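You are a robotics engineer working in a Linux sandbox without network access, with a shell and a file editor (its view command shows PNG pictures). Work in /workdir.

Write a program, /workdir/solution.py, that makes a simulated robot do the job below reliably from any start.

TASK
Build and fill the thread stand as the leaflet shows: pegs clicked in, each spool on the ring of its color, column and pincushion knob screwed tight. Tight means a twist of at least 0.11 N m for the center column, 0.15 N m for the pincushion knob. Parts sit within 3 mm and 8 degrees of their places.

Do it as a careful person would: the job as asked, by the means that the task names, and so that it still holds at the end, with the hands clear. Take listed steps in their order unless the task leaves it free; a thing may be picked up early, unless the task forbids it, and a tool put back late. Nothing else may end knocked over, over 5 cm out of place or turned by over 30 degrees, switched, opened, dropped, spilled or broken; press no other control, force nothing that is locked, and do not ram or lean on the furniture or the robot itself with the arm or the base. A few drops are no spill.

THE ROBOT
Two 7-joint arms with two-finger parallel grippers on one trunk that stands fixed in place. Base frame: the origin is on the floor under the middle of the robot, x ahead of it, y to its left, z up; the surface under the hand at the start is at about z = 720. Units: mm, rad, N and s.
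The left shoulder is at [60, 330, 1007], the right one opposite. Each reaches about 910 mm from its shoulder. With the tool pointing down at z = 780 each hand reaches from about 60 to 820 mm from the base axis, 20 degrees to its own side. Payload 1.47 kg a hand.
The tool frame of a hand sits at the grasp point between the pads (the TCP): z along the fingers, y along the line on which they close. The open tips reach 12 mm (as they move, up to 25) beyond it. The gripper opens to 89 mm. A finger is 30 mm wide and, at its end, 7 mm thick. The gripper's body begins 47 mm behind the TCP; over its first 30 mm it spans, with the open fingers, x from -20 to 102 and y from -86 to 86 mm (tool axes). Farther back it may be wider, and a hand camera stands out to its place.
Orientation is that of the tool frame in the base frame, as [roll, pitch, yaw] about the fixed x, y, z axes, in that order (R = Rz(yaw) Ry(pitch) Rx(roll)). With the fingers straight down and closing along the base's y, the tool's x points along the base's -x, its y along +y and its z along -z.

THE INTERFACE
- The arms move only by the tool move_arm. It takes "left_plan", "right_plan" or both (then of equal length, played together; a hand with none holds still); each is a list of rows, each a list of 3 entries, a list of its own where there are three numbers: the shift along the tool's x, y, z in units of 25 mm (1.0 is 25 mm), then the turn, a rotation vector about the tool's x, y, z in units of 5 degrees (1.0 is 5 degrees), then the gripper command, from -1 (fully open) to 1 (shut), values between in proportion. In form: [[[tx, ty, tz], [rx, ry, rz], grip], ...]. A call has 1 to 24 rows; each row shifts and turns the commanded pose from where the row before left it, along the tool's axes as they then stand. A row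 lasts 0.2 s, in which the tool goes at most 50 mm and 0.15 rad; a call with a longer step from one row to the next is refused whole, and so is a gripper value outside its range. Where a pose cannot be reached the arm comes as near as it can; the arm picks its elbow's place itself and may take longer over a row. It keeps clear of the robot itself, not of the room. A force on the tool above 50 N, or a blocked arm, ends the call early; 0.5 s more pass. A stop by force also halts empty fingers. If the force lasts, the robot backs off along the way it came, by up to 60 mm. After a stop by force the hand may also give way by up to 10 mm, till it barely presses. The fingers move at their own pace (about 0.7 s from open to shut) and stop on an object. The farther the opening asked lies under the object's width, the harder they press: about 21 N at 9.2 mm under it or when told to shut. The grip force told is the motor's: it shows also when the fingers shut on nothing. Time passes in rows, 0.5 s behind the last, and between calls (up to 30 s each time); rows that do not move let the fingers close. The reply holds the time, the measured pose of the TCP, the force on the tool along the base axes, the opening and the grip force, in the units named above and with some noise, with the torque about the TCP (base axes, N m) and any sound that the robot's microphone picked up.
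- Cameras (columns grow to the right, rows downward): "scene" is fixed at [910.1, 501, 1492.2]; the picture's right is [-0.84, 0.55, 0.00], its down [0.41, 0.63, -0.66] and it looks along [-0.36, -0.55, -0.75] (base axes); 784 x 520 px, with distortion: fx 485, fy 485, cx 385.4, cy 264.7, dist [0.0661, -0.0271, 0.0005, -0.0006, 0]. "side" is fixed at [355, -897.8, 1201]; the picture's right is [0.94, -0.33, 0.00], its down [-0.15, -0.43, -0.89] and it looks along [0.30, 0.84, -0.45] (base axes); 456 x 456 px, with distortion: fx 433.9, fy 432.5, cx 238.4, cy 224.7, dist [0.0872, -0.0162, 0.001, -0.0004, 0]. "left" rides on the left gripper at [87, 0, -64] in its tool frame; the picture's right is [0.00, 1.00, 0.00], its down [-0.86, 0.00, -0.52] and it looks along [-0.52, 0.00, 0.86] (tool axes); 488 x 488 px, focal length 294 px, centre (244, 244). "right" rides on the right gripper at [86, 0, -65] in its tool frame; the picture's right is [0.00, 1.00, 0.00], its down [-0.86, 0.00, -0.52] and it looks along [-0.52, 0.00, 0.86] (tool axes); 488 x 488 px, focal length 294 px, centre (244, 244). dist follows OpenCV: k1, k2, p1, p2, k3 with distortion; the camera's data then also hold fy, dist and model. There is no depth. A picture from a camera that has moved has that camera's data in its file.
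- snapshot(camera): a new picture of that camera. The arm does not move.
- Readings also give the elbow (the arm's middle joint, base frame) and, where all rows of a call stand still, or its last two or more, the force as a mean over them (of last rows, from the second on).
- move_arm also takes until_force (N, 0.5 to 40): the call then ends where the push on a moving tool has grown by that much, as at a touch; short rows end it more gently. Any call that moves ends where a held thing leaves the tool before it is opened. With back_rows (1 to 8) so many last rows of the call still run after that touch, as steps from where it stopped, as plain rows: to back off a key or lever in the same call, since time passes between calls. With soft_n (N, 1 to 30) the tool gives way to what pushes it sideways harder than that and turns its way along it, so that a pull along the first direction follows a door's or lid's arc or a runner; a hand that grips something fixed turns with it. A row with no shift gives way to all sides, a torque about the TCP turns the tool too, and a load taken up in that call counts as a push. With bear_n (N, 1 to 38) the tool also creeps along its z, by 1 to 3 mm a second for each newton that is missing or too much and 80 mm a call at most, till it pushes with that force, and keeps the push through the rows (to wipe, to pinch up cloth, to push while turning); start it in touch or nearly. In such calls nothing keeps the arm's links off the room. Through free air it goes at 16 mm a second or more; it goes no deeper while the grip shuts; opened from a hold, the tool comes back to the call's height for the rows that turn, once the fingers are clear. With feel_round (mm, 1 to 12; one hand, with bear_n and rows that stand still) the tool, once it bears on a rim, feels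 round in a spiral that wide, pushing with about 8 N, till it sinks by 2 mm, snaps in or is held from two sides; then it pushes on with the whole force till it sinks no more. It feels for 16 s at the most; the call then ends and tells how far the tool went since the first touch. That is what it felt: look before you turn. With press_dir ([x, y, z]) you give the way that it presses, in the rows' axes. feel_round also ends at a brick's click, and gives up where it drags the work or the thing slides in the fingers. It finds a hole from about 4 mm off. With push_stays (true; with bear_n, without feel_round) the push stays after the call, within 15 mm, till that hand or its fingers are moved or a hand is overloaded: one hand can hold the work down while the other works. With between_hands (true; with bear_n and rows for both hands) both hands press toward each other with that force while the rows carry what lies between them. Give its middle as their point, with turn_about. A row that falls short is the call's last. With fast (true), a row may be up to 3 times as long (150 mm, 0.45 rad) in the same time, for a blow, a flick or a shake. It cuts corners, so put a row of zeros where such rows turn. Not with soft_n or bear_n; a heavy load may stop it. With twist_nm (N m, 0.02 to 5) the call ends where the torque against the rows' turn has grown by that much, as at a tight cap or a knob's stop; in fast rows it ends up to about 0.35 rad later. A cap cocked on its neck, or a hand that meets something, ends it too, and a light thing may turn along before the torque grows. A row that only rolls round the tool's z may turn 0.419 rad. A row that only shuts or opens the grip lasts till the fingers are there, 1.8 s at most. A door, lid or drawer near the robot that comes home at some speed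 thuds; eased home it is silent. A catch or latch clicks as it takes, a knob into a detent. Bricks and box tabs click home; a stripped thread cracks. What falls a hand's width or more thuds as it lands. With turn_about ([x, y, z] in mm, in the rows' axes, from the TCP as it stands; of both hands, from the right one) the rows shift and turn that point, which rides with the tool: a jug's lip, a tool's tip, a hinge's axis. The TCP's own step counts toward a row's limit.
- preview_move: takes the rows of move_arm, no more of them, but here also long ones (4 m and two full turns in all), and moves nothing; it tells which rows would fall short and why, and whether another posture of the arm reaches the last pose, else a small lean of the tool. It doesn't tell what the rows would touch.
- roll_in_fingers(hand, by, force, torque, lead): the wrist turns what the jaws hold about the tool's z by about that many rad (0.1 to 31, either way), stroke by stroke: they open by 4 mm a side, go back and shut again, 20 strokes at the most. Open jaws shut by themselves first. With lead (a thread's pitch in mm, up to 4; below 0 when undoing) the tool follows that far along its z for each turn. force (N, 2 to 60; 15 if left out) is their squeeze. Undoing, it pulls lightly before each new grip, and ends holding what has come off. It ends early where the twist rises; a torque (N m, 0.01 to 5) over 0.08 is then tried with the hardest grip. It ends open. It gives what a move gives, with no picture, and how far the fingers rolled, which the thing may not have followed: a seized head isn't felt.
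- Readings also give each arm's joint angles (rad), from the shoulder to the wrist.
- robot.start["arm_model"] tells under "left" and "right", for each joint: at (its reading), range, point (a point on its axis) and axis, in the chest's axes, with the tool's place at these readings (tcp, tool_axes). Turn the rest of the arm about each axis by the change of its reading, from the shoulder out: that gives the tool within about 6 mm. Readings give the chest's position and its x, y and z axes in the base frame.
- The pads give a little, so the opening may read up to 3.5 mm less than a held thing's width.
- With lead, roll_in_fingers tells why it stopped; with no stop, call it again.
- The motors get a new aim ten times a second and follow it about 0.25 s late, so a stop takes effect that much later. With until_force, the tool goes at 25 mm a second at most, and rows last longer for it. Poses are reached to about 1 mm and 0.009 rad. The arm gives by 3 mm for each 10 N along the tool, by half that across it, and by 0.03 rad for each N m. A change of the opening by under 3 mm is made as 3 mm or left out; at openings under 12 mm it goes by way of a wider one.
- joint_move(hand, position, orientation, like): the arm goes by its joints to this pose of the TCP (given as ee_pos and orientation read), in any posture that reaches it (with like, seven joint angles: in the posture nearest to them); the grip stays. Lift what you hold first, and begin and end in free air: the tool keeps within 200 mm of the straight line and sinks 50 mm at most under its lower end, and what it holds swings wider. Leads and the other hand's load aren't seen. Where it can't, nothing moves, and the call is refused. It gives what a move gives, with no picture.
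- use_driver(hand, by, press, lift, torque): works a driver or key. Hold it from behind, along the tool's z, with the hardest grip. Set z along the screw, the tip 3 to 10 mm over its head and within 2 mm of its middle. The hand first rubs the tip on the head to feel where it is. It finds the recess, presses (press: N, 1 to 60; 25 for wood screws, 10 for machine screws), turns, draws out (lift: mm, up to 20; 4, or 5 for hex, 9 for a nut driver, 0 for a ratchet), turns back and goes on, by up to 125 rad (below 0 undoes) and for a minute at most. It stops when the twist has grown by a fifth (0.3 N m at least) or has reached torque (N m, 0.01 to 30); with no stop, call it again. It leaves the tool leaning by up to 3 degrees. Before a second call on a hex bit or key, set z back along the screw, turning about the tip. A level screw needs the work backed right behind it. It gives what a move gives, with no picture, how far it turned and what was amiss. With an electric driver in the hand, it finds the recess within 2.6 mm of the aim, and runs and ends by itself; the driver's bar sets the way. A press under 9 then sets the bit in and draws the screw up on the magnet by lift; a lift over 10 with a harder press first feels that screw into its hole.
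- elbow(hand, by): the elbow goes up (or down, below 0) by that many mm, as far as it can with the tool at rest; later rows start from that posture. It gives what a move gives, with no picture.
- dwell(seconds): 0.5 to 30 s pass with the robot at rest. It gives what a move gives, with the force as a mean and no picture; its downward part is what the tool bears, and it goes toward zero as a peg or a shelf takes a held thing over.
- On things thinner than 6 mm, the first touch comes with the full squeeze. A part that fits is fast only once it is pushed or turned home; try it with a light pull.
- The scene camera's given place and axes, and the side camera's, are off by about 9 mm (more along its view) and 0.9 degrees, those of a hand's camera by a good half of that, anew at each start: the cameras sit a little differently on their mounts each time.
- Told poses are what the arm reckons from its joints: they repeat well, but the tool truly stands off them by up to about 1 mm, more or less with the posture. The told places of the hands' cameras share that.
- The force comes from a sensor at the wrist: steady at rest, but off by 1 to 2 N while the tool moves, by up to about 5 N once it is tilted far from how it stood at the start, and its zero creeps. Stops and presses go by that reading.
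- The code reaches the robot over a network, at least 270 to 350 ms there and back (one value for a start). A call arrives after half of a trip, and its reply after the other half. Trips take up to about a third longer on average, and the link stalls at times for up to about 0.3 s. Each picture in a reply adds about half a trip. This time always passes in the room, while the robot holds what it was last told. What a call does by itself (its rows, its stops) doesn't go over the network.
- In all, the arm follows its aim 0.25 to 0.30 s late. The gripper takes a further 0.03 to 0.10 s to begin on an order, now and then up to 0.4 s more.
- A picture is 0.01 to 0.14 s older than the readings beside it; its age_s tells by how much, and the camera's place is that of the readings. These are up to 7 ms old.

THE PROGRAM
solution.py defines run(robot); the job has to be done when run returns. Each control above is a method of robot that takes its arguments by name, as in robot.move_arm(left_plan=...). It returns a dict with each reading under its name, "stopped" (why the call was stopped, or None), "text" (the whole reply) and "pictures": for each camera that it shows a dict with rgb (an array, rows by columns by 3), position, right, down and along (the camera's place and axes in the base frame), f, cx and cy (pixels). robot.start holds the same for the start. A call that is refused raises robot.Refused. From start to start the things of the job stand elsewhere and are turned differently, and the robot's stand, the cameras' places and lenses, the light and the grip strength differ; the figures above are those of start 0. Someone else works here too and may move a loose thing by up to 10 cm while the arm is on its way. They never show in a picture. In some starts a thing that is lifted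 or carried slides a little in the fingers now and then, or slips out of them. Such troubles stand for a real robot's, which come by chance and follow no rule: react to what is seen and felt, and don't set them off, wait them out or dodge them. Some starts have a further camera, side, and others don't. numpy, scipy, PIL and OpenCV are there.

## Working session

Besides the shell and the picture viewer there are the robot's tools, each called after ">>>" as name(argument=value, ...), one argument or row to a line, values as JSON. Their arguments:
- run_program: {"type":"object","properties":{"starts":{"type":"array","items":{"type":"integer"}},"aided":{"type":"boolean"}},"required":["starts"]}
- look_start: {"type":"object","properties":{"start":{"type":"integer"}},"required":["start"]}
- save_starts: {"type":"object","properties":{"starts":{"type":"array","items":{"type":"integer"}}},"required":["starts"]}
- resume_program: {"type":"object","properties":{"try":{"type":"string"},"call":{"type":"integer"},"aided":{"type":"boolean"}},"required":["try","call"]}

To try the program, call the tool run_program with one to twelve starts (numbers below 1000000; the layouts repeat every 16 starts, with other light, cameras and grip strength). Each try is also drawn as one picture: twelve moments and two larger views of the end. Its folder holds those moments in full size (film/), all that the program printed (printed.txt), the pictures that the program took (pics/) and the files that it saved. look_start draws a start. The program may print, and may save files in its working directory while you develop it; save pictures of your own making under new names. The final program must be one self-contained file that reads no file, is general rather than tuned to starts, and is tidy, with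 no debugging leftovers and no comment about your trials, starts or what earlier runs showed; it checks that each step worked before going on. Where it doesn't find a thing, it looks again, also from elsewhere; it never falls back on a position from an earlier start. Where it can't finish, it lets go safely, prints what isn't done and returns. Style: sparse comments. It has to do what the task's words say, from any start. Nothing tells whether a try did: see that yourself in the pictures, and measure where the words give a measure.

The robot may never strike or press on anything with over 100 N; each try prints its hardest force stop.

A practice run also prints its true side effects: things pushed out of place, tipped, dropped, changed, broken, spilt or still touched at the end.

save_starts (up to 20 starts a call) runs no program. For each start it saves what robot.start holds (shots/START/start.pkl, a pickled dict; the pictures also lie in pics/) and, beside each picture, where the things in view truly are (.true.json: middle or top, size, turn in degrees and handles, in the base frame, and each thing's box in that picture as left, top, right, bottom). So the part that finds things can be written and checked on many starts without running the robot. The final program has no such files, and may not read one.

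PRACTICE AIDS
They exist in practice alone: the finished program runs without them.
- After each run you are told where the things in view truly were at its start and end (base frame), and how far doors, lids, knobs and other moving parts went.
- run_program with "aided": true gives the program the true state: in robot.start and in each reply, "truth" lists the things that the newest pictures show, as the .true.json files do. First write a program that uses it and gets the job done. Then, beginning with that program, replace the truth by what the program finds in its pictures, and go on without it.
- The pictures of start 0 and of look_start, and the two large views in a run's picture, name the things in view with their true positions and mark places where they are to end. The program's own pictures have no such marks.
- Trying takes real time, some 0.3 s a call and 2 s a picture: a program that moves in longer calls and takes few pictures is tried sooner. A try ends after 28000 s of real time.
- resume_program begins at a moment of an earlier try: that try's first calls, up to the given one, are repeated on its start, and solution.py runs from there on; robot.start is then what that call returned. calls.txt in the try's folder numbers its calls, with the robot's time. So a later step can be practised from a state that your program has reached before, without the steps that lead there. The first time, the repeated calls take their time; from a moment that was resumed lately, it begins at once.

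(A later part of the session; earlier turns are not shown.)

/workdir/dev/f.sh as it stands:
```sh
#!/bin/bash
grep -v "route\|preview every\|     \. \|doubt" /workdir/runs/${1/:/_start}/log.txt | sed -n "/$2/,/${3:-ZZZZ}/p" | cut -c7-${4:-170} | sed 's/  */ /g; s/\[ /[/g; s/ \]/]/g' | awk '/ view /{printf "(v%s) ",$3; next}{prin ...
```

>>> run_program(
  starts=[128,129,130,131,133,135,136,137,139,140,142,143],
  aided=true,
)

```text
start 128: the program ran to its end; ended at 1519 s after 853 calls; force stops 0; side effects: none; picture: runs/016_start128/film.png
truly, at the start (base frame, mm): red wooden spool middle [594.0, -271.0, 748.0], turned 13.0 degrees; orange wooden spool middle [651.0, 77.0, 748.0], turned -70.0 degrees; yellow wooden spool middle [598.0, 304.0, 748.0], turned -108.0 degrees; green wooden spool middle [490.0, -120.0, 748.0], turned 53.0 degrees; blue wooden spool middle [595.0, -395.0, 748.0], turned -180.0 degrees; purple wooden spool middle [460.0, 82.0, 745.0], turned 138.0 degrees; bobbin tier middle [790.0, 191.0, 736.0], turned 11.0 degrees; wound bobbin middle [524.0, 244.0, 732.0], turned 175.0 degrees; wound bobbin middle [581.0, 205.0, 732.0], turned -89.0 degrees; wound bobbin middle [594.0, -488.0, 732.0], turned 107.0 degrees; wound bobbin middle [638.0, -447.0, 732.0], turned 51.0 degrees; center column middle [767.0, -146.0, 737.0], turned -130.0 degrees; spool peg middle [550.0, 35.0, 759.0], turned 180.0 degrees; spool peg middle [550.0, -265.0, 759.0], turned 180.0 degrees; spool peg middle [550.0, 85.0, 759.0], turned 180.0 degrees; spool peg middle [550.0, -315.0, 759.0], turned 180.0 degrees
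truly, at the end (base frame, mm): red wooden spool middle [591.0, -80.0, 764.0], turned 129.0 degrees; orange wooden spool middle [647.0, -52.0, 764.0], turned -3.0 degrees; yellow wooden spool middle [698.0, -86.0, 764.0], turned -50.0 degrees; green wooden spool middle [696.0, -148.0, 764.0], turned -120.0 degrees; blue wooden spool middle [640.0, -177.0, 764.0], turned -26.0 degrees; purple wooden spool middle [588.0, -143.0, 764.0], turned -162.0 degrees; bobbin tier middle [644.0, -114.0, 820.0], turned -4.0 degrees; wound bobbin middle [622.0, -89.0, 821.0], turned 180.0 degrees; wound bobbin middle [669.0, -92.0, 821.0], turned -94.0 degrees; wound bobbin middle [666.0, -140.0, 821.0], turned 178.0 degrees; wound bobbin middle [618.0, -136.0, 821.0], turned 55.0 degrees; center column middle [644.0, -114.0, 789.0], turned -52.0 degrees; spool peg middle [699.0, -86.0, 763.0], turned 141.0 degrees; spool peg middle [588.0, -142.0, 763.0], turned 67.0 degrees; spool peg middle [647.0, -52.0, 763.0], turned 169.0 degrees; spool peg middle [640.0, -176.0, 763.0], turned 18.0 degrees
peg at red: the left arm didn't get there: stopped in row 9 (left hand): the held thing left the tool; the commanded pose is now the measured one
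purple spool: the purple spool lay otherwise than it had seemed
purple spool: the purple spool lay otherwise than it had seemed
blue spool: the right arm didn't get there: injected
bobbin 3: the right arm didn't get there: injected
bobbin 4: the right arm didn't get there: injected
bobbin 4: the right arm didn't get there: stopped in row 6 (right hand): the held thing left the tool; the commanded pose is now the measured one
The thread stand is built and filled.

start 129: the program ran to its end; ended at 2027 s after 1094 calls; force stops 0; side effects: stand spool purple on the floor; picture: runs/016_start129/film.png
truly, at the start (base frame, mm): red wooden spool middle [498.0, -309.0, 748.0], turned 119.0 degrees; orange wooden spool middle [480.0, 169.0, 748.0], turned -145.0 degrees; yellow wooden spool middle [559.0, 378.0, 748.0], turned 81.0 degrees; green wooden spool middle [614.0, -421.0, 748.0], turned 78.0 degrees; blue wooden spool middle [703.0, -338.0, 748.0], turned -71.0 degrees; purple wooden spool middle [604.0, 159.0, 748.0], turned 51.0 degrees; bobbin tier middle [859.0, 288.0, 731.0], turned 163.0 degrees; wound bobbin middle [468.0, 277.0, 729.0], turned -44.0 degrees; wound bobbin middle [535.0, 300.0, 732.0], turned -144.0 degrees; wound bobbin middle [637.0, -360.0, 732.0], turned -102.0 degrees; wound bobbin middle [606.0, -316.0, 732.0], turned -87.0 degrees; center column middle [809.0, -233.0, 732.0], turned 168.0 degrees; spool peg middle [550.0, 135.0, 759.0], turned 180.0 degrees; spool peg middle [550.0, -165.0, 759.0], turned 180.0 degrees; spool peg middle [550.0, 185.0, 759.0], turned 180.0 degrees; spool peg middle [550.0, -215.0, 759.0], turned 180.0 degrees
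truly, at the end (base frame, mm): red wooden spool middle [593.0, 15.0, 764.0], turned 120.0 degrees; orange wooden spool middle [647.0, 44.0, 764.0], turned 173.0 degrees; yellow wooden spool middle [700.0, 11.0, 764.0], turned 159.0 degrees; green wooden spool middle [697.0, -50.0, 764.0], turned 56.0 degrees; blue wooden spool middle [644.0, -80.0, 764.0], turned -153.0 degrees; purple wooden spool middle [171.0, 57.0, 15.0], turned 177.0 degrees; bobbin tier middle [646.0, -18.0, 820.0], turned 180.0 degrees; wound bobbin middle [670.0, 6.0, 821.0], turned 3.0 degrees; wound bobbin middle [622.0, 6.0, 821.0], turned -133.0 degrees; wound bobbin middle [670.0, -42.0, 821.0], turned -139.0 degrees; wound bobbin middle [622.0, -41.0, 821.0], turned -44.0 degrees; center column middle [645.0, -18.0, 789.0], turned -16.0 degrees; spool peg middle [700.0, 12.0, 763.0], turned -107.0 degrees; spool peg middle [591.0, -47.0, 763.0], turned 32.0 degrees; spool peg middle [647.0, 44.0, 763.0], turned -32.0 degrees; spool peg middle [644.0, -80.0, 763.0], turned 33.0 degrees
center column: the fingers missed the column
center column: the column lay otherwise than it had seemed
peg at purple: the right arm didn't get there: stopped in row 9 (right hand): the held thing left the tool; the commanded pose is now the measured one
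peg at purple: the peg wasn't where it had been seen
peg at purple: the peg doesn't go into its holder
red spool: the right arm didn't get there: injected
purple spool: the left arm didn't get there: injected
TROUBLE purple spool no purple spool is to be found
bobbin tier: the left arm didn't get there: injected
bobbin tier: the left arm didn't get there: stopped in row 16 (left hand): the held thing left the tool; the commanded pose is now the measured one
bobbin 1: the bobbin lay otherwise than it had seemed
bobbin 2: the left arm didn't get there: injected
bobbin 3: the right arm didn't get there: injected
pincushion knob: the right arm didn't get there: injected
pincushion knob: the knob lay otherwise than it had seemed
pincushion knob: the knob lay otherwise than it had seemed
pincushion knob: the knob lay otherwise than it had seemed
Not done: purple spool

start 130: the program ran to its end; ended at 1456 s after 831 calls; force stops 0; side effects: none; picture: runs/016_start130/film.png
truly, at the start (base frame, mm): red wooden spool middle [512.0, -357.0, 748.0], turned 62.0 degrees; orange wooden spool middle [592.0, -213.0, 748.0], turned -27.0 degrees; yellow wooden spool middle [600.0, 321.0, 748.0], turned -102.0 degrees; green wooden spool middle [568.0, -391.0, 748.0], turned -77.0 degrees; blue wooden spool middle [607.0, -334.0, 748.0], turned -155.0 degrees; purple wooden spool middle [440.0, -65.0, 735.0], turned -82.0 degrees; bobbin tier middle [734.0, 87.0, 737.0], turned -174.0 degrees; wound bobbin middle [490.0, 246.0, 732.0], turned -161.0 degrees; wound bobbin middle [539.0, 223.0, 732.0], turned -91.0 degrees; wound bobbin middle [681.0, -391.0, 732.0], turned 61.0 degrees; wound bobbin middle [653.0, -441.0, 732.0], turned 158.0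 degrees; center column middle [750.0, -470.0, 738.0], turned -23.0 degrees; spool peg middle [550.0, 85.0, 759.0], turned 180.0 degrees; spool peg middle [550.0, -215.0, 759.0], turned 180.0 degrees; spool peg middle [550.0, 135.0, 759.0], turned 180.0 degrees; spool peg middle [550.0, -265.0, 759.0], turned 180.0 degrees
truly, at the end (base frame, mm): red wooden spool middle [591.0, -35.0, 764.0], turned 171.0 degrees; orange wooden spool middle [645.0, -4.0, 764.0], turned -77.0 degrees; yellow wooden spool middle [699.0, -36.0, 764.0], turned -42.0 degrees; green wooden spool middle [698.0, -99.0, 764.0], turned 93.0 degrees; blue wooden spool middle [644.0, -129.0, 764.0], turned 85.0 degrees; purple wooden spool middle [590.0, -97.0, 764.0], turned 145.0 degrees; bobbin tier middle [644.0, -66.0, 820.0], turned 90.0 degrees; wound bobbin middle [668.0, -42.0, 821.0], turned 157.0 degrees; wound bobbin middle [620.0, -42.0, 821.0], turned 48.0 degrees; wound bobbin middle [620.0, -89.0, 821.0], turned 41.0 degrees; wound bobbin middle [668.0, -90.0, 821.0], turned -135.0 degrees; center column middle [644.0, -66.0, 789.0], turned 8.0 degrees; spool peg middle [699.0, -36.0, 763.0], turned 127.0 degrees; spool peg middle [590.0, -97.0, 763.0], turned 0.0 degrees; spool peg middle [645.0, -5.0, 763.0], turned -31.0 degrees; spool peg middle [643.0, -129.0, 763.0], turned 29.0 degrees
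green spool: the right arm didn't get there: injected
bobbin 1: the left arm didn't get there: injected
bobbin 2: the left arm didn't get there: injected
bobbin 2: the bobbin isn't in its place
bobbin 3: the right arm didn't get there: injected
pincushion knob: the knob lay otherwise than it had seemed
The thread stand is built and filled.

start 131: the program ran to its end; ended at 1436 s after 802 calls; force stops 0; side effects: none; picture: runs/016_start131/film.png
truly, at the start (base frame, mm): red wooden spool middle [493.0, -7.0, 748.0], turned -165.0 degrees; orange wooden spool middle [492.0, -65.0, 748.0], turned -31.0 degrees; yellow wooden spool middle [588.0, 205.0, 748.0], turned 37.0 degrees; green wooden spool middle [520.0, -399.0, 748.0], turned 10.0 degrees; blue wooden spool middle [604.0, -388.0, 748.0], turned 10.0 degrees; purple wooden spool middle [439.0, 125.0, 735.0], turned 94.0 degrees; bobbin tier middle [715.0, 125.0, 737.0], turned -90.0 degrees; wound bobbin middle [659.0, 227.0, 732.0], turned -119.0 degrees; wound bobbin middle [579.0, 334.0, 732.0], turned 67.0 degrees; wound bobbin middle [668.0, -400.0, 732.0], turned -47.0 degrees; wound bobbin middle [639.0, -465.0, 732.0], turned 167.0 degrees; center column middle [740.0, -282.0, 738.0], turned -56.0 degrees; spool peg middle [550.0, 85.0, 759.0], turned 180.0 degrees; spool peg middle [550.0, -215.0, 759.0], turned 180.0 degrees; spool peg middle [550.0, 135.0, 759.0], turned 180.0 degrees; spool peg middle [550.0, -265.0, 759.0], turned 180.0 degrees
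truly, at the end (base frame, mm): red wooden spool middle [594.0, -29.0, 764.0], turned -147.0 degrees; orange wooden spool middle [649.0, -1.0, 764.0], turned -76.0 degrees; yellow wooden spool middle [701.0, -33.0, 764.0], turned -174.0 degrees; green wooden spool middle [700.0, -95.0, 764.0], turned -61.0 degrees; blue wooden spool middle [645.0, -124.0, 764.0], turned -82.0 degrees; purple wooden spool middle [593.0, -92.0, 764.0], turned -33.0 degrees; bobbin tier middle [647.0, -62.0, 820.0], turned -93.0 degrees; wound bobbin middle [673.0, -39.0, 821.0], turned 179.0 degrees; wound bobbin middle [625.0, -37.0, 821.0], turned 35.0 degrees; wound bobbin middle [623.0, -85.0, 821.0], turned -60.0 degrees; wound bobbin middle [671.0, -87.0, 821.0], turned -134.0 degrees; center column middle [647.0, -63.0, 789.0], turned -163.0 degrees; spool peg middle [701.0, -33.0, 763.0], turned 148.0 degrees; spool peg middle [592.0, -92.0, 763.0], turned -65.0 degrees; spool peg middle [648.0, -1.0, 763.0], turned -25.0 degrees; spool peg middle [645.0, -125.0, 763.0], turned 51.0 degrees
orange spool: the right arm didn't get there: injected
bobbin 1: the left arm didn't get there: injected
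bobbin 2: the left arm didn't get there: injected
bobbin 3: the right arm didn't get there: injected
The thread stand is built and filled.

start 133: the program ran to its end; ended at 1580 s after 868 calls; force stops 0; side effects: none; picture: runs/016_start133/film.png
truly, at the start (base frame, mm): red wooden spool middle [562.0, -345.0, 748.0], turned 80.0 degrees; orange wooden spool middle [537.0, 163.0, 748.0], turned 93.0 degrees; yellow wooden spool middle [735.0, 290.0, 748.0], turned -132.0 degrees; green wooden spool middle [511.0, -46.0, 745.0], turned 109.0 degrees; blue wooden spool middle [642.0, -306.0, 748.0], turned -98.0 degrees; purple wooden spool middle [679.0, 123.0, 748.0], turned 144.0 degrees; bobbin tier middle [765.0, 175.0, 737.0], turned -90.0 degrees; wound bobbin middle [560.0, 328.0, 732.0], turned 147.0 degrees; wound bobbin middle [605.0, 301.0, 732.0], turned 119.0 degrees; wound bobbin middle [731.0, -336.0, 732.0], turned 103.0 degrees; wound bobbin middle [711.0, -376.0, 732.0], turned -23.0 degrees; center column middle [853.0, -62.0, 732.0], turned 157.0 degrees; spool peg middle [600.0, 135.0, 759.0], turned 180.0 degrees; spool peg middle [600.0, -165.0, 759.0], turned 180.0 degrees; spool peg middle [600.0, 185.0, 759.0], turned 180.0 degrees; spool peg middle [600.0, -215.0, 759.0], turned 180.0 degrees
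truly, at the end (base frame, mm): red wooden spool middle [636.0, 13.0, 764.0], turned 140.0 degrees; orange wooden spool middle [691.0, 44.0, 764.0], turned -86.0 degrees; yellow wooden spool middle [745.0, 12.0, 764.0], turned -82.0 degrees; green wooden spool middle [744.0, -49.0, 764.0], turned 9.0 degrees; blue wooden spool middle [690.0, -81.0, 764.0], turned 52.0 degrees; purple wooden spool middle [636.0, -50.0, 764.0], turned -77.0 degrees; bobbin tier middle [691.0, -19.0, 820.0], turned -90.0 degrees; wound bobbin middle [715.0, 5.0, 821.0], turned 143.0 degrees; wound bobbin middle [715.0, -43.0, 821.0], turned 104.0 degrees; wound bobbin middle [667.0, 5.0, 821.0], turned 138.0 degrees; wound bobbin middle [666.0, -42.0, 821.0], turned -6.0 degrees; center column middle [690.0, -18.0, 789.0], turned -63.0 degrees; spool peg middle [744.0, 12.0, 763.0], turned -109.0 degrees; spool peg middle [636.0, -49.0, 763.0], turned -84.0 degrees; spool peg middle [691.0, 44.0, 763.0], turned -10.0 degrees; spool peg middle [690.0, -80.0, 763.0], turned 29.0 degrees
bobbin 1: the left arm didn't get there: injected
bobbin 2: the right arm didn't get there: injected
bobbin 3: the right arm didn't get there: injected
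bobbin 4: the bobbin couldn't be gripped where it was
bobbin 4: the bobbin couldn't be gripped where it was
bobbin 4: the bobbin couldn't be gripped where it was
bobbin 4: the bobbin couldn't be gripped where it was
bobbin 4: the bobbin couldn't be gripped where it was
bobbin 4: the bobbin couldn't be gripped where it was
bobbin 4: the fingers missed the bobbin
bobbin 4: the fingers missed the bobbin
bobbin 4: the fingers missed the bobbin
bobbin 4: the bobbin couldn't be gripped where it was
bobbin 4: the fingers missed the bobbin
bobbin 4: the fingers missed the bobbin
The thread stand is built and filled.

start 135: the program ran to its end; ended at 1541 s after 834 calls; force stops 0; side effects: stand spool orange on the floor; stand knob on the floor; picture: runs/016_start135/film.png
truly, at the start (base frame, mm): red wooden spool middle [550.0, -228.0, 748.0], turned -4.0 degrees; orange wooden spool middle [645.0, 183.0, 748.0], turned 168.0 degrees; yellow wooden spool middle [590.0, 348.0, 748.0], turned -93.0 degrees; green wooden spool middle [646.0, -380.0, 748.0], turned -162.0 degrees; blue wooden spool middle [740.0, -256.0, 748.0], turned -61.0 degrees; purple wooden spool middle [654.0, 247.0, 748.0], turned -54.0 degrees; bobbin tier middle [792.0, 240.0, 737.0], turned 93.0 degrees; wound bobbin middle [789.0, 343.0, 732.0], turned 8.0 degrees; wound bobbin middle [596.0, 414.0, 732.0], turned 98.0 degrees; wound bobbin middle [667.0, -314.0, 732.0], turned 158.0 degrees; wound bobbin middle [706.0, -314.0, 732.0], turned -19.0 degrees; center column middle [741.0, -140.0, 738.0], turned -157.0 degrees; spool peg middle [600.0, 185.0, 759.0], turned 180.0 degrees; spool peg middle [600.0, -115.0, 759.0], turned 180.0 degrees; spool peg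 middle [600.0, 235.0, 759.0], turned 180.0 degrees; spool peg middle [600.0, -165.0, 759.0], turned 180.0 degrees
truly, at the end (base frame, mm): red wooden spool middle [649.0, 66.0, 764.0], turned 94.0 degrees; orange wooden spool middle [236.0, 147.0, 22.0], turned 135.0 degrees; yellow wooden spool middle [754.0, 42.0, 764.0], turned -46.0 degrees; green wooden spool middle [740.0, -19.0, 764.0], turned 144.0 degrees; blue wooden spool middle [681.0, -38.0, 764.0], turned 157.0 degrees; purple wooden spool middle [636.0, 5.0, 764.0], turned -46.0 degrees; bobbin tier middle [695.0, 24.0, 820.0], turned -154.0 degrees; wound bobbin middle [662.0, 35.0, 821.0], turned 93.0 degrees; wound bobbin middle [683.0, -8.0, 821.0], turned -152.0 degrees; wound bobbin middle [706.0, 56.0, 821.0], turned 9.0 degrees; wound bobbin middle [726.0, 13.0, 821.0], turned 123.0 degrees; center column middle [695.0, 24.0, 789.0], turned -90.0 degrees; spool peg middle [754.0, 42.0, 763.0], turned -175.0 degrees; spool peg middle [636.0, 5.0, 763.0], turned -103.0 degrees; spool peg middle [709.0, 84.0, 763.0], turned -52.0 degrees; spool peg middle [682.0, -37.0, 763.0], turned 25.0 degrees
orange spool: the left arm didn't get there: injected
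TROUBLE orange spool no orange spool is to be found
bobbin 1: the left arm didn't get there: injected
bobbin 2: the left arm didn't get there: injected
bobbin 3: the right arm didn't get there: injected
pincushion knob: the pincushion knob has come off
TROUBLE pincushion knob no knob is to be found
Not done: orange spool, pincushion knob

start 136: the program ran to its end; ended at 1590 s after 894 calls; force stops 0; side effects: none; picture: runs/016_start136/film.png
truly, at the start (base frame, mm): red wooden spool middle [628.0, -327.0, 748.0], turned -92.0 degrees; orange wooden spool middle [497.0, 288.0, 748.0], turned 42.0 degrees; yellow wooden spool middle [553.0, 449.0, 748.0], turned -152.0 degrees; green wooden spool middle [539.0, -263.0, 748.0], turned -49.0 degrees; blue wooden spool middle [610.0, -245.0, 748.0], turned -70.0 degrees; purple wooden spool middle [451.0, 189.0, 735.0], turned -85.0 degrees; bobbin tier middle [715.0, 275.0, 737.0], turned -90.0 degrees; wound bobbin middle [703.0, 535.0, 726.0], turned 128.0 degrees; wound bobbin middle [690.0, 348.0, 732.0], turned 16.0 degrees; wound bobbin middle [607.0, -192.0, 732.0], turned 122.0 degrees; wound bobbin middle [726.0, -315.0, 732.0], turned -112.0 degrees; center column middle [677.0, -61.0, 738.0], turned 129.0 degrees; spool peg middle [550.0, 235.0, 759.0], turned 180.0 degrees; spool peg middle [550.0, -65.0, 759.0], turned 180.0 degrees; spool peg middle [550.0, 285.0, 759.0], turned 180.0 degrees; spool peg middle [550.0, -115.0, 759.0], turned 180.0 degrees
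truly, at the end (base frame, mm): red wooden spool middle [587.0, 117.0, 764.0], turned -22.0 degrees; orange wooden spool middle [642.0, 148.0, 764.0], turned 122.0 degrees; yellow wooden spool middle [696.0, 117.0, 764.0], turned -8.0 degrees; green wooden spool middle [696.0, 55.0, 764.0], turned -109.0 degrees; blue wooden spool middle [641.0, 24.0, 764.0], turned 160.0 degrees; purple wooden spool middle [587.0, 55.0, 764.0], turned -55.0 degrees; bobbin tier middle [642.0, 86.0, 820.0], turned 158.0 degrees; wound bobbin middle [673.0, 99.0, 821.0], turned 30.0 degrees; wound bobbin middle [611.0, 74.0, 821.0], turned -52.0 degrees; wound bobbin middle [630.0, 117.0, 821.0], turned 64.0 degrees; wound bobbin middle [655.0, 55.0, 821.0], turned 124.0 degrees; center column middle [642.0, 86.0, 789.0], turned 39.0 degrees; spool peg middle [695.0, 117.0, 763.0], turned -112.0 degrees; spool peg middle [588.0, 55.0, 763.0], turned 159.0 degrees; spool peg middle [641.0, 148.0, 763.0], turned -30.0 degrees; spool peg middle [642.0, 24.0, 763.0], turned -169.0 degrees
yellow spool: the left arm didn't get there: injected
red spool: the right arm didn't get there: injected
purple spool: the purple spool lay otherwise than it had seemed
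purple spool: the left arm didn't get there: out of reach
bobbin tier: the tier wasn't where it had been seen
bobbin 2: the bobbin lay otherwise than it had seemed
bobbin 2: the bobbin lay otherwise than it had seemed
bobbin 3: the right arm didn't get there: injected
bobbin 3: the bobbin isn't in its place
bobbin 4: the right arm didn't get there: injected
pincushion knob: the right arm didn't get there: injected
The thread stand is built and filled.

start 137: the program ran to its end; ended at 1371 s after 771 calls; force stops 0; side effects: none; picture: runs/016_start137/film.png
truly, at the start (base frame, mm): red wooden spool middle [597.0, -201.0, 748.0], turned 162.0 degrees; orange wooden spool middle [492.0, -54.0, 748.0], turned -91.0 degrees; yellow wooden spool middle [765.0, 268.0, 748.0], turned -85.0 degrees; green wooden spool middle [524.0, -370.0, 748.0], turned 139.0 degrees; blue wooden spool middle [601.0, -351.0, 748.0], turned 2.0 degrees; purple wooden spool middle [597.0, 186.0, 748.0], turned -84.0 degrees; bobbin tier middle [731.0, 178.0, 737.0], turned 101.0 degrees; wound bobbin middle [492.0, 237.0, 732.0], turned 40.0 degrees; wound bobbin middle [558.0, 318.0, 732.0], turned 1.0 degrees; wound bobbin middle [680.0, -294.0, 732.0], turned 171.0 degrees; wound bobbin middle [672.0, -361.0, 732.0], turned -63.0 degrees; center column middle [764.0, -153.0, 737.0], turned -130.0 degrees; spool peg middle [550.0, 135.0, 759.0], turned 180.0 degrees; spool peg middle [550.0, -165.0, 759.0], turned 180.0 degrees; spool peg middle [550.0, 185.0, 759.0], turned 180.0 degrees; spool peg middle [550.0, -215.0, 759.0], turned 180.0 degrees
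truly, at the end (base frame, mm): red wooden spool middle [590.0, 15.0, 764.0], turned -79.0 degrees; orange wooden spool middle [644.0, 44.0, 764.0], turned -71.0 degrees; yellow wooden spool middle [698.0, 12.0, 764.0], turned 14.0 degrees; green wooden spool middle [695.0, -50.0, 764.0], turned 142.0 degrees; blue wooden spool middle [642.0, -80.0, 764.0], turned -72.0 degrees; purple wooden spool middle [588.0, -49.0, 764.0], turned 155.0 degrees; bobbin tier middle [642.0, -18.0, 820.0], turned 90.0 degrees; wound bobbin middle [665.0, 6.0, 821.0], turned 50.0 degrees; wound bobbin middle [618.0, 5.0, 821.0], turned -48.0 degrees; wound bobbin middle [618.0, -43.0, 821.0], turned -159.0 degrees; wound bobbin middle [667.0, -42.0, 821.0], turned -4.0 degrees; center column middle [643.0, -18.0, 789.0], turned -61.0 degrees; spool peg middle [697.0, 12.0, 763.0], turned -99.0 degrees; spool peg middle [588.0, -48.0, 763.0], turned -62.0 degrees; spool peg middle [644.0, 44.0, 763.0], turned -121.0 degrees; spool peg middle [642.0, -80.0, 763.0], turned 137.0 degrees
blue spool: the fingers missed the blue spool
blue spool: the right arm didn't get there: injected
green spool: the green spool wasn't where it had been seen
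bobbin tier: the left arm didn't get there: injected
bobbin 2: the left arm didn't get there: injected
bobbin 3: the right arm didn't get there: injected
pincushion knob: the knob lay otherwise than it had seemed
The thread stand is built and filled.

start 139: the program ran to its end; ended at 1526 s after 866 calls; force stops 0; side effects: stand spool red on the floor; picture: runs/016_start139/film.png
truly, at the start (base frame, mm): red wooden spool middle [442.0, -182.0, 735.0], turned -83.0 degrees; orange wooden spool middle [518.0, 96.0, 748.0], turned -165.0 degrees; yellow wooden spool middle [681.0, 356.0, 748.0], turned 107.0 degrees; green wooden spool middle [541.0, -348.0, 748.0], turned -138.0 degrees; blue wooden spool middle [688.0, -321.0, 748.0], turned 97.0 degrees; purple wooden spool middle [620.0, 220.0, 748.0], turned -117.0 degrees; bobbin tier middle [791.0, 273.0, 736.0], turned 38.0 degrees; wound bobbin middle [517.0, 257.0, 732.0], turned 18.0 degrees; wound bobbin middle [572.0, 387.0, 732.0], turned 125.0 degrees; wound bobbin middle [654.0, -408.0, 732.0], turned -153.0 degrees; wound bobbin middle [679.0, -368.0, 732.0], turned -78.0 degrees; center column middle [767.0, -17.0, 737.0], turned -39.0 degrees; spool peg middle [550.0, 135.0, 759.0], turned 180.0 degrees; spool peg middle [550.0, -165.0, 759.0], turned 180.0 degrees; spool peg middle [550.0, 185.0, 759.0], turned 180.0 degrees; spool peg middle [550.0, -215.0, 759.0], turned 180.0 degrees
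truly, at the end (base frame, mm): red wooden spool middle [233.0, 129.0, 22.0], turned 42.0 degrees; orange wooden spool middle [649.0, 50.0, 764.0], turned 22.0 degrees; yellow wooden spool middle [700.0, 18.0, 764.0], turned 155.0 degrees; green wooden spool middle [697.0, -45.0, 764.0], turned 180.0 degrees; blue wooden spool middle [643.0, -73.0, 764.0], turned -35.0 degrees; purple wooden spool middle [591.0, -41.0, 764.0], turned -179.0 degrees; bobbin tier middle [646.0, -11.0, 820.0], turned -1.0 degrees; wound bobbin middle [670.0, 13.0, 821.0], turned -62.0 degrees; wound bobbin middle [623.0, 13.0, 821.0], turned 93.0 degrees; wound bobbin middle [670.0, -36.0, 821.0], turned -89.0 degrees; wound bobbin middle [622.0, -34.0, 821.0], turned -95.0 degrees; center column middle [645.0, -12.0, 789.0], turned 75.0 degrees; spool peg middle [700.0, 17.0, 763.0], turned -62.0 degrees; spool peg middle [591.0, -41.0, 763.0], turned -91.0 degrees; spool peg middle [648.0, 50.0, 763.0], turned -41.0 degrees; spool peg middle [643.0, -74.0, 763.0], turned 36.0 degrees
red spool: the left arm didn't get there: stopped in row 17 (left hand): the held thing left the tool; the commanded pose is now the measured one
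TROUBLE red spool no red spool is to be found
bobbin tier: the left arm didn't get there: injected
bobbin 2: the left arm didn't get there: injected
bobbin 3: the right arm didn't get there: injected
bobbin 4: the right arm didn't get there: injected
pincushion knob: the right arm didn't get there: injected
pincushion knob: the knob lay otherwise than it had seemed
Not done: red spool

start 140: the program ran to its end; ended at 1171 s after 641 calls; force stops 0; side effects: none; picture: runs/016_start140/film.png
truly, at the start (base frame, mm): red wooden spool middle [479.0, -238.0, 748.0], turned 131.0 degrees; orange wooden spool middle [594.0, -183.0, 748.0], turned 4.0 degrees; yellow wooden spool middle [651.0, 319.0, 748.0], turned 16.0 degrees; green wooden spool middle [641.0, -444.0, 748.0], turned 146.0 degrees; blue wooden spool middle [636.0, -337.0, 748.0], turned 167.0 degrees; purple wooden spool middle [440.0, 90.0, 735.0], turned -87.0 degrees; bobbin tier middle [681.0, 149.0, 737.0], turned 140.0 degrees; wound bobbin middle [558.0, 332.0, 732.0], turned 32.0 degrees; wound bobbin middle [736.0, 367.0, 732.0], turned -127.0 degrees; wound bobbin middle [696.0, -310.0, 732.0], turned 41.0 degrees; wound bobbin middle [588.0, -359.0, 732.0], turned 148.0 degrees; center column middle [795.0, -291.0, 734.0], turned 68.0 degrees; spool peg middle [550.0, 135.0, 759.0], turned 180.0 degrees; spool peg middle [550.0, -165.0, 759.0], turned 180.0 degrees; spool peg middle [550.0, 185.0, 759.0], turned 180.0 degrees; spool peg middle [550.0, -215.0, 759.0], turned 180.0 degrees
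truly, at the end (base frame, mm): red wooden spool middle [591.0, 12.0, 764.0], turned 172.0 degrees; orange wooden spool middle [645.0, 44.0, 764.0], turned 65.0 degrees; yellow wooden spool middle [699.0, 14.0, 764.0], turned -135.0 degrees; green wooden spool middle [699.0, -48.0, 764.0], turned 127.0 degrees; blue wooden spool middle [645.0, -80.0, 764.0], turned 108.0 degrees; purple wooden spool middle [592.0, -50.0, 764.0], turned 117.0 degrees; bobbin tier middle [565.0, 114.0, 737.0], turned -50.0 degrees; wound bobbin middle [559.0, 332.0, 732.0], turned 32.0 degrees; wound bobbin middle [737.0, 367.0, 732.0], turned -127.0 degrees; wound bobbin middle [696.0, -310.0, 732.0], turned 41.0 degrees; wound bobbin middle [588.0, -359.0, 732.0], turned 148.0 degrees; center column middle [645.0, -18.0, 789.0], turned 52.0 degrees; spool peg middle [698.0, 14.0, 763.0], turned -97.0 degrees; spool peg middle [592.0, -50.0, 763.0], turned -63.0 degrees; spool peg middle [644.0, 44.0, 763.0], turned -39.0 degrees; spool peg middle [645.0, -80.0, 763.0], turned 0.0 degrees
yellow spool: the left arm didn't get there: injected
bobbin tier: the left arm didn't get there: injected
TROUBLE bobbin tier no tier is to be found
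Not done: bobbin tier, bobbin 1, bobbin 2, bobbin 3, bobbin 4, pincushion knob

start 142: the program ran to its end; ended at 1434 s after 794 calls; force stops 0; side effects: none; picture: runs/016_start142/film.png
truly, at the start (base frame, mm): red wooden spool middle [497.0, -295.0, 748.0], turned 137.0 degrees; orange wooden spool middle [480.0, -175.0, 748.0], turned 22.0 degrees; yellow wooden spool middle [534.0, 277.0, 748.0], turned 8.0 degrees; green wooden spool middle [524.0, 50.0, 748.0], turned -159.0 degrees; blue wooden spool middle [647.0, -391.0, 748.0], turned -67.0 degrees; purple wooden spool middle [499.0, 143.0, 748.0], turned -38.0 degrees; bobbin tier middle [715.0, 125.0, 737.0], turned -90.0 degrees; wound bobbin middle [675.0, 337.0, 732.0], turned -153.0 degrees; wound bobbin middle [726.0, 209.0, 732.0], turned -40.0 degrees; wound bobbin middle [641.0, -452.0, 732.0], turned -15.0 degrees; wound bobbin middle [599.0, -362.0, 732.0], turned 9.0 degrees; center column middle [704.0, -464.0, 738.0], turned 60.0 degrees; spool peg middle [550.0, 85.0, 759.0], turned 180.0 degrees; spool peg middle [550.0, -215.0, 759.0], turned 180.0 degrees; spool peg middle [550.0, 135.0, 759.0], turned 180.0 degrees; spool peg middle [550.0, -265.0, 759.0], turned 180.0 degrees
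truly, at the end (base frame, mm): red wooden spool middle [596.0, -35.0, 764.0], turned -174.0 degrees; orange wooden spool middle [651.0, -4.0, 764.0], turned 10.0 degrees; yellow wooden spool middle [705.0, -36.0, 764.0], turned -117.0 degrees; green wooden spool middle [703.0, -99.0, 764.0], turned 127.0 degrees; blue wooden spool middle [649.0, -128.0, 764.0], turned -126.0 degrees; purple wooden spool middle [595.0, -97.0, 764.0], turned -10.0 degrees; bobbin tier middle [650.0, -66.0, 820.0], turned -104.0 degrees; wound bobbin middle [633.0, -37.0, 821.0], turned 170.0 degrees; wound bobbin middle [679.0, -49.0, 821.0], turned -101.0 degrees; wound bobbin middle [668.0, -95.0, 821.0], turned -19.0 degrees; wound bobbin middle [622.0, -84.0, 821.0], turned -58.0 degrees; center column middle [650.0, -67.0, 789.0], turned -2.0 degrees; spool peg middle [704.0, -37.0, 763.0], turned 169.0 degrees; spool peg middle [595.0, -97.0, 763.0], turned -80.0 degrees; spool peg middle [651.0, -5.0, 763.0], turned 167.0 degrees; spool peg middle [648.0, -129.0, 763.0], turned 58.0 degrees
yellow spool: the left arm didn't get there: injected
blue spool: the right arm didn't get there: injected
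green spool: the right arm didn't get there: injected
bobbin 2: the left arm didn't get there: injected
bobbin 4: the right arm didn't get there: injected
The thread stand is built and filled.

start 143: the program ran to its end; ended at 1385 s after 798 calls; force stops 0; side effects: none; picture: runs/016_start143/film.png
truly, at the start (base frame, mm): red wooden spool middle [443.0, -22.0, 735.0], turned -81.0 degrees; orange wooden spool middle [605.0, -79.0, 748.0], turned -4.0 degrees; yellow wooden spool middle [533.0, 383.0, 748.0], turned -69.0 degrees; green wooden spool middle [494.0, 141.0, 748.0], turned -173.0 degrees; blue wooden spool middle [639.0, -277.0, 748.0], turned 46.0 degrees; purple wooden spool middle [603.0, 231.0, 748.0], turned -45.0 degrees; bobbin tier middle [780.0, 385.0, 737.0], turned -123.0 degrees; wound bobbin middle [616.0, 441.0, 732.0], turned 130.0 degrees; wound bobbin middle [678.0, 416.0, 732.0], turned -11.0 degrees; wound bobbin middle [650.0, -217.0, 732.0], turned 149.0 degrees; wound bobbin middle [592.0, -237.0, 732.0], turned 92.0 degrees; center column middle [761.0, -94.0, 737.0], turned 127.0 degrees; spool peg middle [550.0, 235.0, 759.0], turned 180.0 degrees; spool peg middle [550.0, -65.0, 759.0], turned 180.0 degrees; spool peg middle [550.0, 285.0, 759.0], turned 180.0 degrees; spool peg middle [550.0, -115.0, 759.0], turned 180.0 degrees
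truly, at the end (base frame, mm): red wooden spool middle [586.0, 113.0, 764.0], turned 163.0 degrees; orange wooden spool middle [640.0, 146.0, 764.0], turned -110.0 degrees; yellow wooden spool middle [694.0, 116.0, 764.0], turned -8.0 degrees; green wooden spool middle [696.0, 53.0, 764.0], turned -132.0 degrees; blue wooden spool middle [642.0, 21.0, 764.0], turned -126.0 degrees; purple wooden spool middle [588.0, 50.0, 764.0], turned 177.0 degrees; bobbin tier middle [642.0, 83.0, 820.0], turned -88.0 degrees; wound bobbin middle [617.0, 106.0, 821.0], turned 115.0 degrees; wound bobbin middle [664.0, 108.0, 821.0], turned 20.0 degrees; wound bobbin middle [619.0, 58.0, 821.0], turned -49.0 degrees; wound bobbin middle [667.0, 60.0, 821.0], turned -167.0 degrees; center column middle [641.0, 83.0, 789.0], turned 20.0 degrees; spool peg middle [694.0, 115.0, 763.0], turned -170.0 degrees; spool peg middle [588.0, 51.0, 763.0], turned 151.0 degrees; spool peg middle [640.0, 145.0, 763.0], turned -52.0 degrees; spool peg middle [643.0, 21.0, 763.0], turned -166.0 degrees
blue spool: the right arm didn't get there: injected
bobbin 1: the left arm didn't get there: injected
bobbin 3: the right arm didn't get there: injected
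bobbin 4: the bobbin wasn't where it had been seen
bobbin 4: the right arm didn't get there: injected
pincushion knob: the knob lay otherwise than it had seemed
The thread stand is built and filled.
```

```bash
cd /workdir; for s in 128 129 130 131 133 135 136 137 139 142 143; do echo "## $s"; dev/f.sh 016:$s 'bobbin tier' 2>/dev/null | grep -E 'carrier (tier|base)|square|twist|FAULT|=====' | awk '{ if ($0 ~ /carrier tier/) printf "t%s(%s) ", $(NF-1), $NF; else if ($0 ~ /carrier base/) printf "b%s ", $(NF-1); else if ($0 ~ /square/) printf "[sq %s] ", $NF; else if ($0 ~ /FAULT/) printf "DROP "; else if ($0 ~ /=====/) printf "| "; else printf "[tw %s] ", $(NF-1)}' | sed 's/(0\./(./g' | cut -c1-520; echo; done
```

```text
## 128
| b27.8 b27.8 b27.7 | t43.3(.74) t43.2(.72) t44.2(.61) t42.1(.64) | t42.5(.71) t42.1(.71) t41.8(.54) t41.0(.7) | DROP t41.8(.72) t41.5(.74) t42.0(.65) t42.3(.72) | DROP t42.2(.72) t42.1(.72) t42.6(.6) t42.6(.63) | t42.2(.65) t42.2(.62) b28.1 t42.1(.54) b28.1 t41.9(.57) b27.2 t41.2(.49) b27.3 t41.3(.55) b27.3 t41.3(.54) b27.3 t41.1(.58) b27.3 t41.3(.52) b27.7 t41.7(.55) b27.7 t41.3(.58) [tw 0.2] t41.5(.64) 

## 129
| DROP b29.1 b29.0 b29.1 | t44.4(.8) t44.6(.8) t43.2(.52) t42.3(.68) | DROP t42.7(.74) t42.7(.69) t42.0(.51) [sq 2.1] t43.7(.7) | DROP t43.8(.67) t43.9(.71) t45.1(.7) t44.7(.74) | t45.4(.71) t45.5(.72) t45.9(.49) [sq -1.8] t45.5(.62) | t46.1(.64) DROP t46.2(.62) t46.0(.55) b29.0 t44.9(.59) b28.9 t44.9(.57) b29.0 t44.9(.53) b28.9 t44.8(.6) b28.8 t44.8(.6) b28.8 t44.6(.57) b28.8 t44.7(.56) b28.7 t44.5(.57) b28.6 t45.2(.53) [tw 0.2] t44.6(.52) 

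## 130
| b29.2 b29.1 b29.1 | DROP t44.2(.78) t44.2(.78) t45.7(.58) t44.6(.73) | DROP t43.6(.73) t43.6(.73) t70.0(.55) [sq -25.9] t65.9(.54) t94.6(.45) t107.2(.63) t108.1(.74) t107.9(.74) t108.2(.72) [sq -64.1] t44.4(.65) | DROP t44.6(.74) t44.2(.74) t43.8(.67) t44.1(.74) | t44.0(.69) t44.2(.69) t44.3(.58) t44.7(.67) | t44.7(.65) t44.7(.64) b29.1 t44.7(.58) b29.1 t44.6(.62) b29.1 t44.6(.63) b29.0 t44.6(.6) b28.9 t44.5(.59) b29.4 t44.9(.59) b29.4 t45.0(.62) b29.4 t45.1(.63) b29.5 t45.0(.54) [tw 0.22] t43.9(.62) 

## 131
| b29.8 b29.9 b29.9 | DROP t45.5(.76) t45.3(.74) t44.8(.67) t44.6(.73) | DROP t44.6(.72) t44.6(.71) t41.1(.55) [sq 3.8] t45.4(.7) | DROP t45.6(.74) t45.5(.75) t44.9(.7) t45.6(.74) | t45.5(.69) t45.7(.66) t47.9(.54) [sq -2.9] t43.6(.65) | t44.0(.65) t44.2(.63) b29.7 t43.4(.64) b29.4 t43.3(.63) b29.4 t43.3(.65) b29.4 t43.4(.66) b29.2 t43.0(.51) b29.1 t43.0(.66) b29.1 t42.8(.66) b29.0 t42.9(.66) b28.1 t42.1(.56) b28.3 t42.2(.55) [tw 0.24] t41.6(.63) 

## 133
| b30.2 b30.1 b30.2 | DROP t45.1(.79) t45.0(.79) t45.5(.6) t44.3(.72) | DROP t44.7(.78) t44.6(.73) t27.2(.56) [sq 18.0] t71.3(.52) t62.1(.72) | DROP t62.1(.74) t61.9(.75) t61.4(.68) [sq -16.2] t44.0(.65) | t44.3(.76) t44.3(.71) t44.2(.63) t45.3(.62) | t45.2(.67) t45.2(.66) b30.0 t44.8(.58) b30.2 t44.7(.52) b30.1 t44.6(.58) b29.9 t44.5(.51) b30.0 t44.4(.55) b30.0 t44.5(.6) b30.4 t44.9(.55) b29.7 t44.2(.57) b29.6 t44.4(.63) [tw 0.22] t43.8(.63) 

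## 135
| b22.1 b22.1 b22.1 | DROP t37.4(.76) t37.3(.76) t37.2(.64) t37.2(.72) | DROP t37.0(.73) t37.0(.75) t34.3(.69) [sq 2.8] t36.8(.71) | DROP t37.1(.72) t36.8(.71) t37.3(.66) t37.5(.71) | t38.1(.74) t38.2(.66) t39.0(.48) [sq -1.9] t37.3(.62) | t37.2(.68) t37.3(.71) b16.8 t26.8(.36) 

## 136
| b30.9 b30.9 b30.9 | t45.9(.75) t45.6(.75) t45.1(.64) t45.1(.74) | t45.4(.75) t45.1(.74) t44.6(.54) t46.3(.71) | DROP t46.1(.71) t46.4(.72) t72.7(.52) [sq -26.9] t72.6(.53) t99.1(.42) t111.5(.59) t111.3(.74) t111.4(.72) t97.5(.6) [sq -51.6] t62.4(.54) | DROP t63.2(.75) t63.1(.73) t80.3(.56) [sq -34.4] t23.5(.4) | DROP t23.4(.7) t23.7(.71) b30.6 t23.2(.58) b30.6 t23.2(.59) b30.7 t23.1(.63) b30.6 t23.1(.61) b30.5 t23.2(.61) b30.4 t22.8(.62) b30.4 t22.9(.61) b30.2 t22.9(.57) b30.3 t22.7(.63) [tw 0.2] t22.6(.66) 

## 137
| DROP b28.7 b28.6 b28.7 | t43.5(.74) t43.1(.74) t41.5(.45) [sq 2.2] t43.4(.73) | DROP t43.4(.74) t43.6(.75) t51.9(.56) [sq -8.2] t36.7(.62) | DROP t36.3(.73) t36.3(.74) t54.2(.53) [sq -10.5] t26.4(.56) | t25.9(.72) t25.9(.7) t25.3(.53) [sq 18.4] t44.6(.58) | t45.0(.68) t45.0(.64) b28.7 t45.0(.59) b28.7 t45.4(.56) b28.7 t44.8(.56) b29.2 t45.2(.55) b29.5 t45.5(.58) b29.5 t45.8(.57) b29.6 t45.8(.55) b29.5 t45.7(.57) b29.5 t45.9(.54) [tw 0.21] t45.1(.63) 

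## 139
| DROP b28.5 b28.5 b28.5 | t40.8(.73) t40.3(.73) t39.7(.65) [sq 3.8] t42.1(.69) | DROP t42.1(.68) t41.8(.68) t40.5(.63) [sq 3.0] t44.4(.72) | DROP t45.0(.64) t44.8(.68) t44.0(.67) t44.3(.72) | DROP t44.0(.7) t44.2(.67) t45.5(.55) [sq -2.0] t44.3(.6) | DROP t44.5(.62) t44.8(.59) b28.4 t44.5(.61) b28.3 t44.3(.61) b28.2 t44.4(.57) b28.2 t44.3(.62) b28.0 t44.0(.62) b27.9 t43.9(.61) b28.0 t44.0(.61) b28.0 t43.9(.59) b28.1 t43.8(.51) [tw 0.23] t44.0(.63) 

## 142
| b29.0 b29.0 b29.0 | t44.0(.78) t43.8(.76) t44.1(.52) t44.2(.72) | DROP t44.4(.72) t43.9(.71) t42.5(.61) t42.1(.71) | t42.4(.7) t42.3(.76) t40.3(.72) [sq 3.7] t44.1(.74) | DROP t44.3(.72) t44.2(.69) t57.4(.57) [sq -13.4] t32.0(.55) | t31.8(.63) t31.9(.65) b29.0 t31.8(.59) b27.2 t30.2(.56) b28.6 t31.5(.53) b30.2 t33.2(.56) b30.5 t33.3(.53) b29.4 t32.2(.53) b30.3 t33.2(.51) b30.0 t32.9(.51) b29.0 t31.9(.49) [tw 0.23] t31.4(.63) 

## 143
| b31.4 b31.4 b31.4 | DROP t46.4(.78) t46.5(.79) t39.3(.56) [sq 7.1] t51.1(.7) | t52.8(.74) t52.7(.72) t52.9(.63) [sq -6.6] t45.7(.73) | DROP t46.1(.68) t46.1(.73) t45.4(.53) t47.5(.74) | DROP t47.4(.74) t47.5(.71) t50.6(.58) [sq -4.2] t47.7(.63) | t47.6(.72) t47.7(.69) b31.4 t47.2(.62) b31.4 t47.3(.64) b31.4 t47.4(.61) b31.3 t47.1(.6) b31.3 t47.4(.59) b31.3 t47.2(.61) b31.3 t47.0(.61) b31.2 t47.2(.61) b31.3 t47.2(.61) [tw 0.2] t47.3(.65) 
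```

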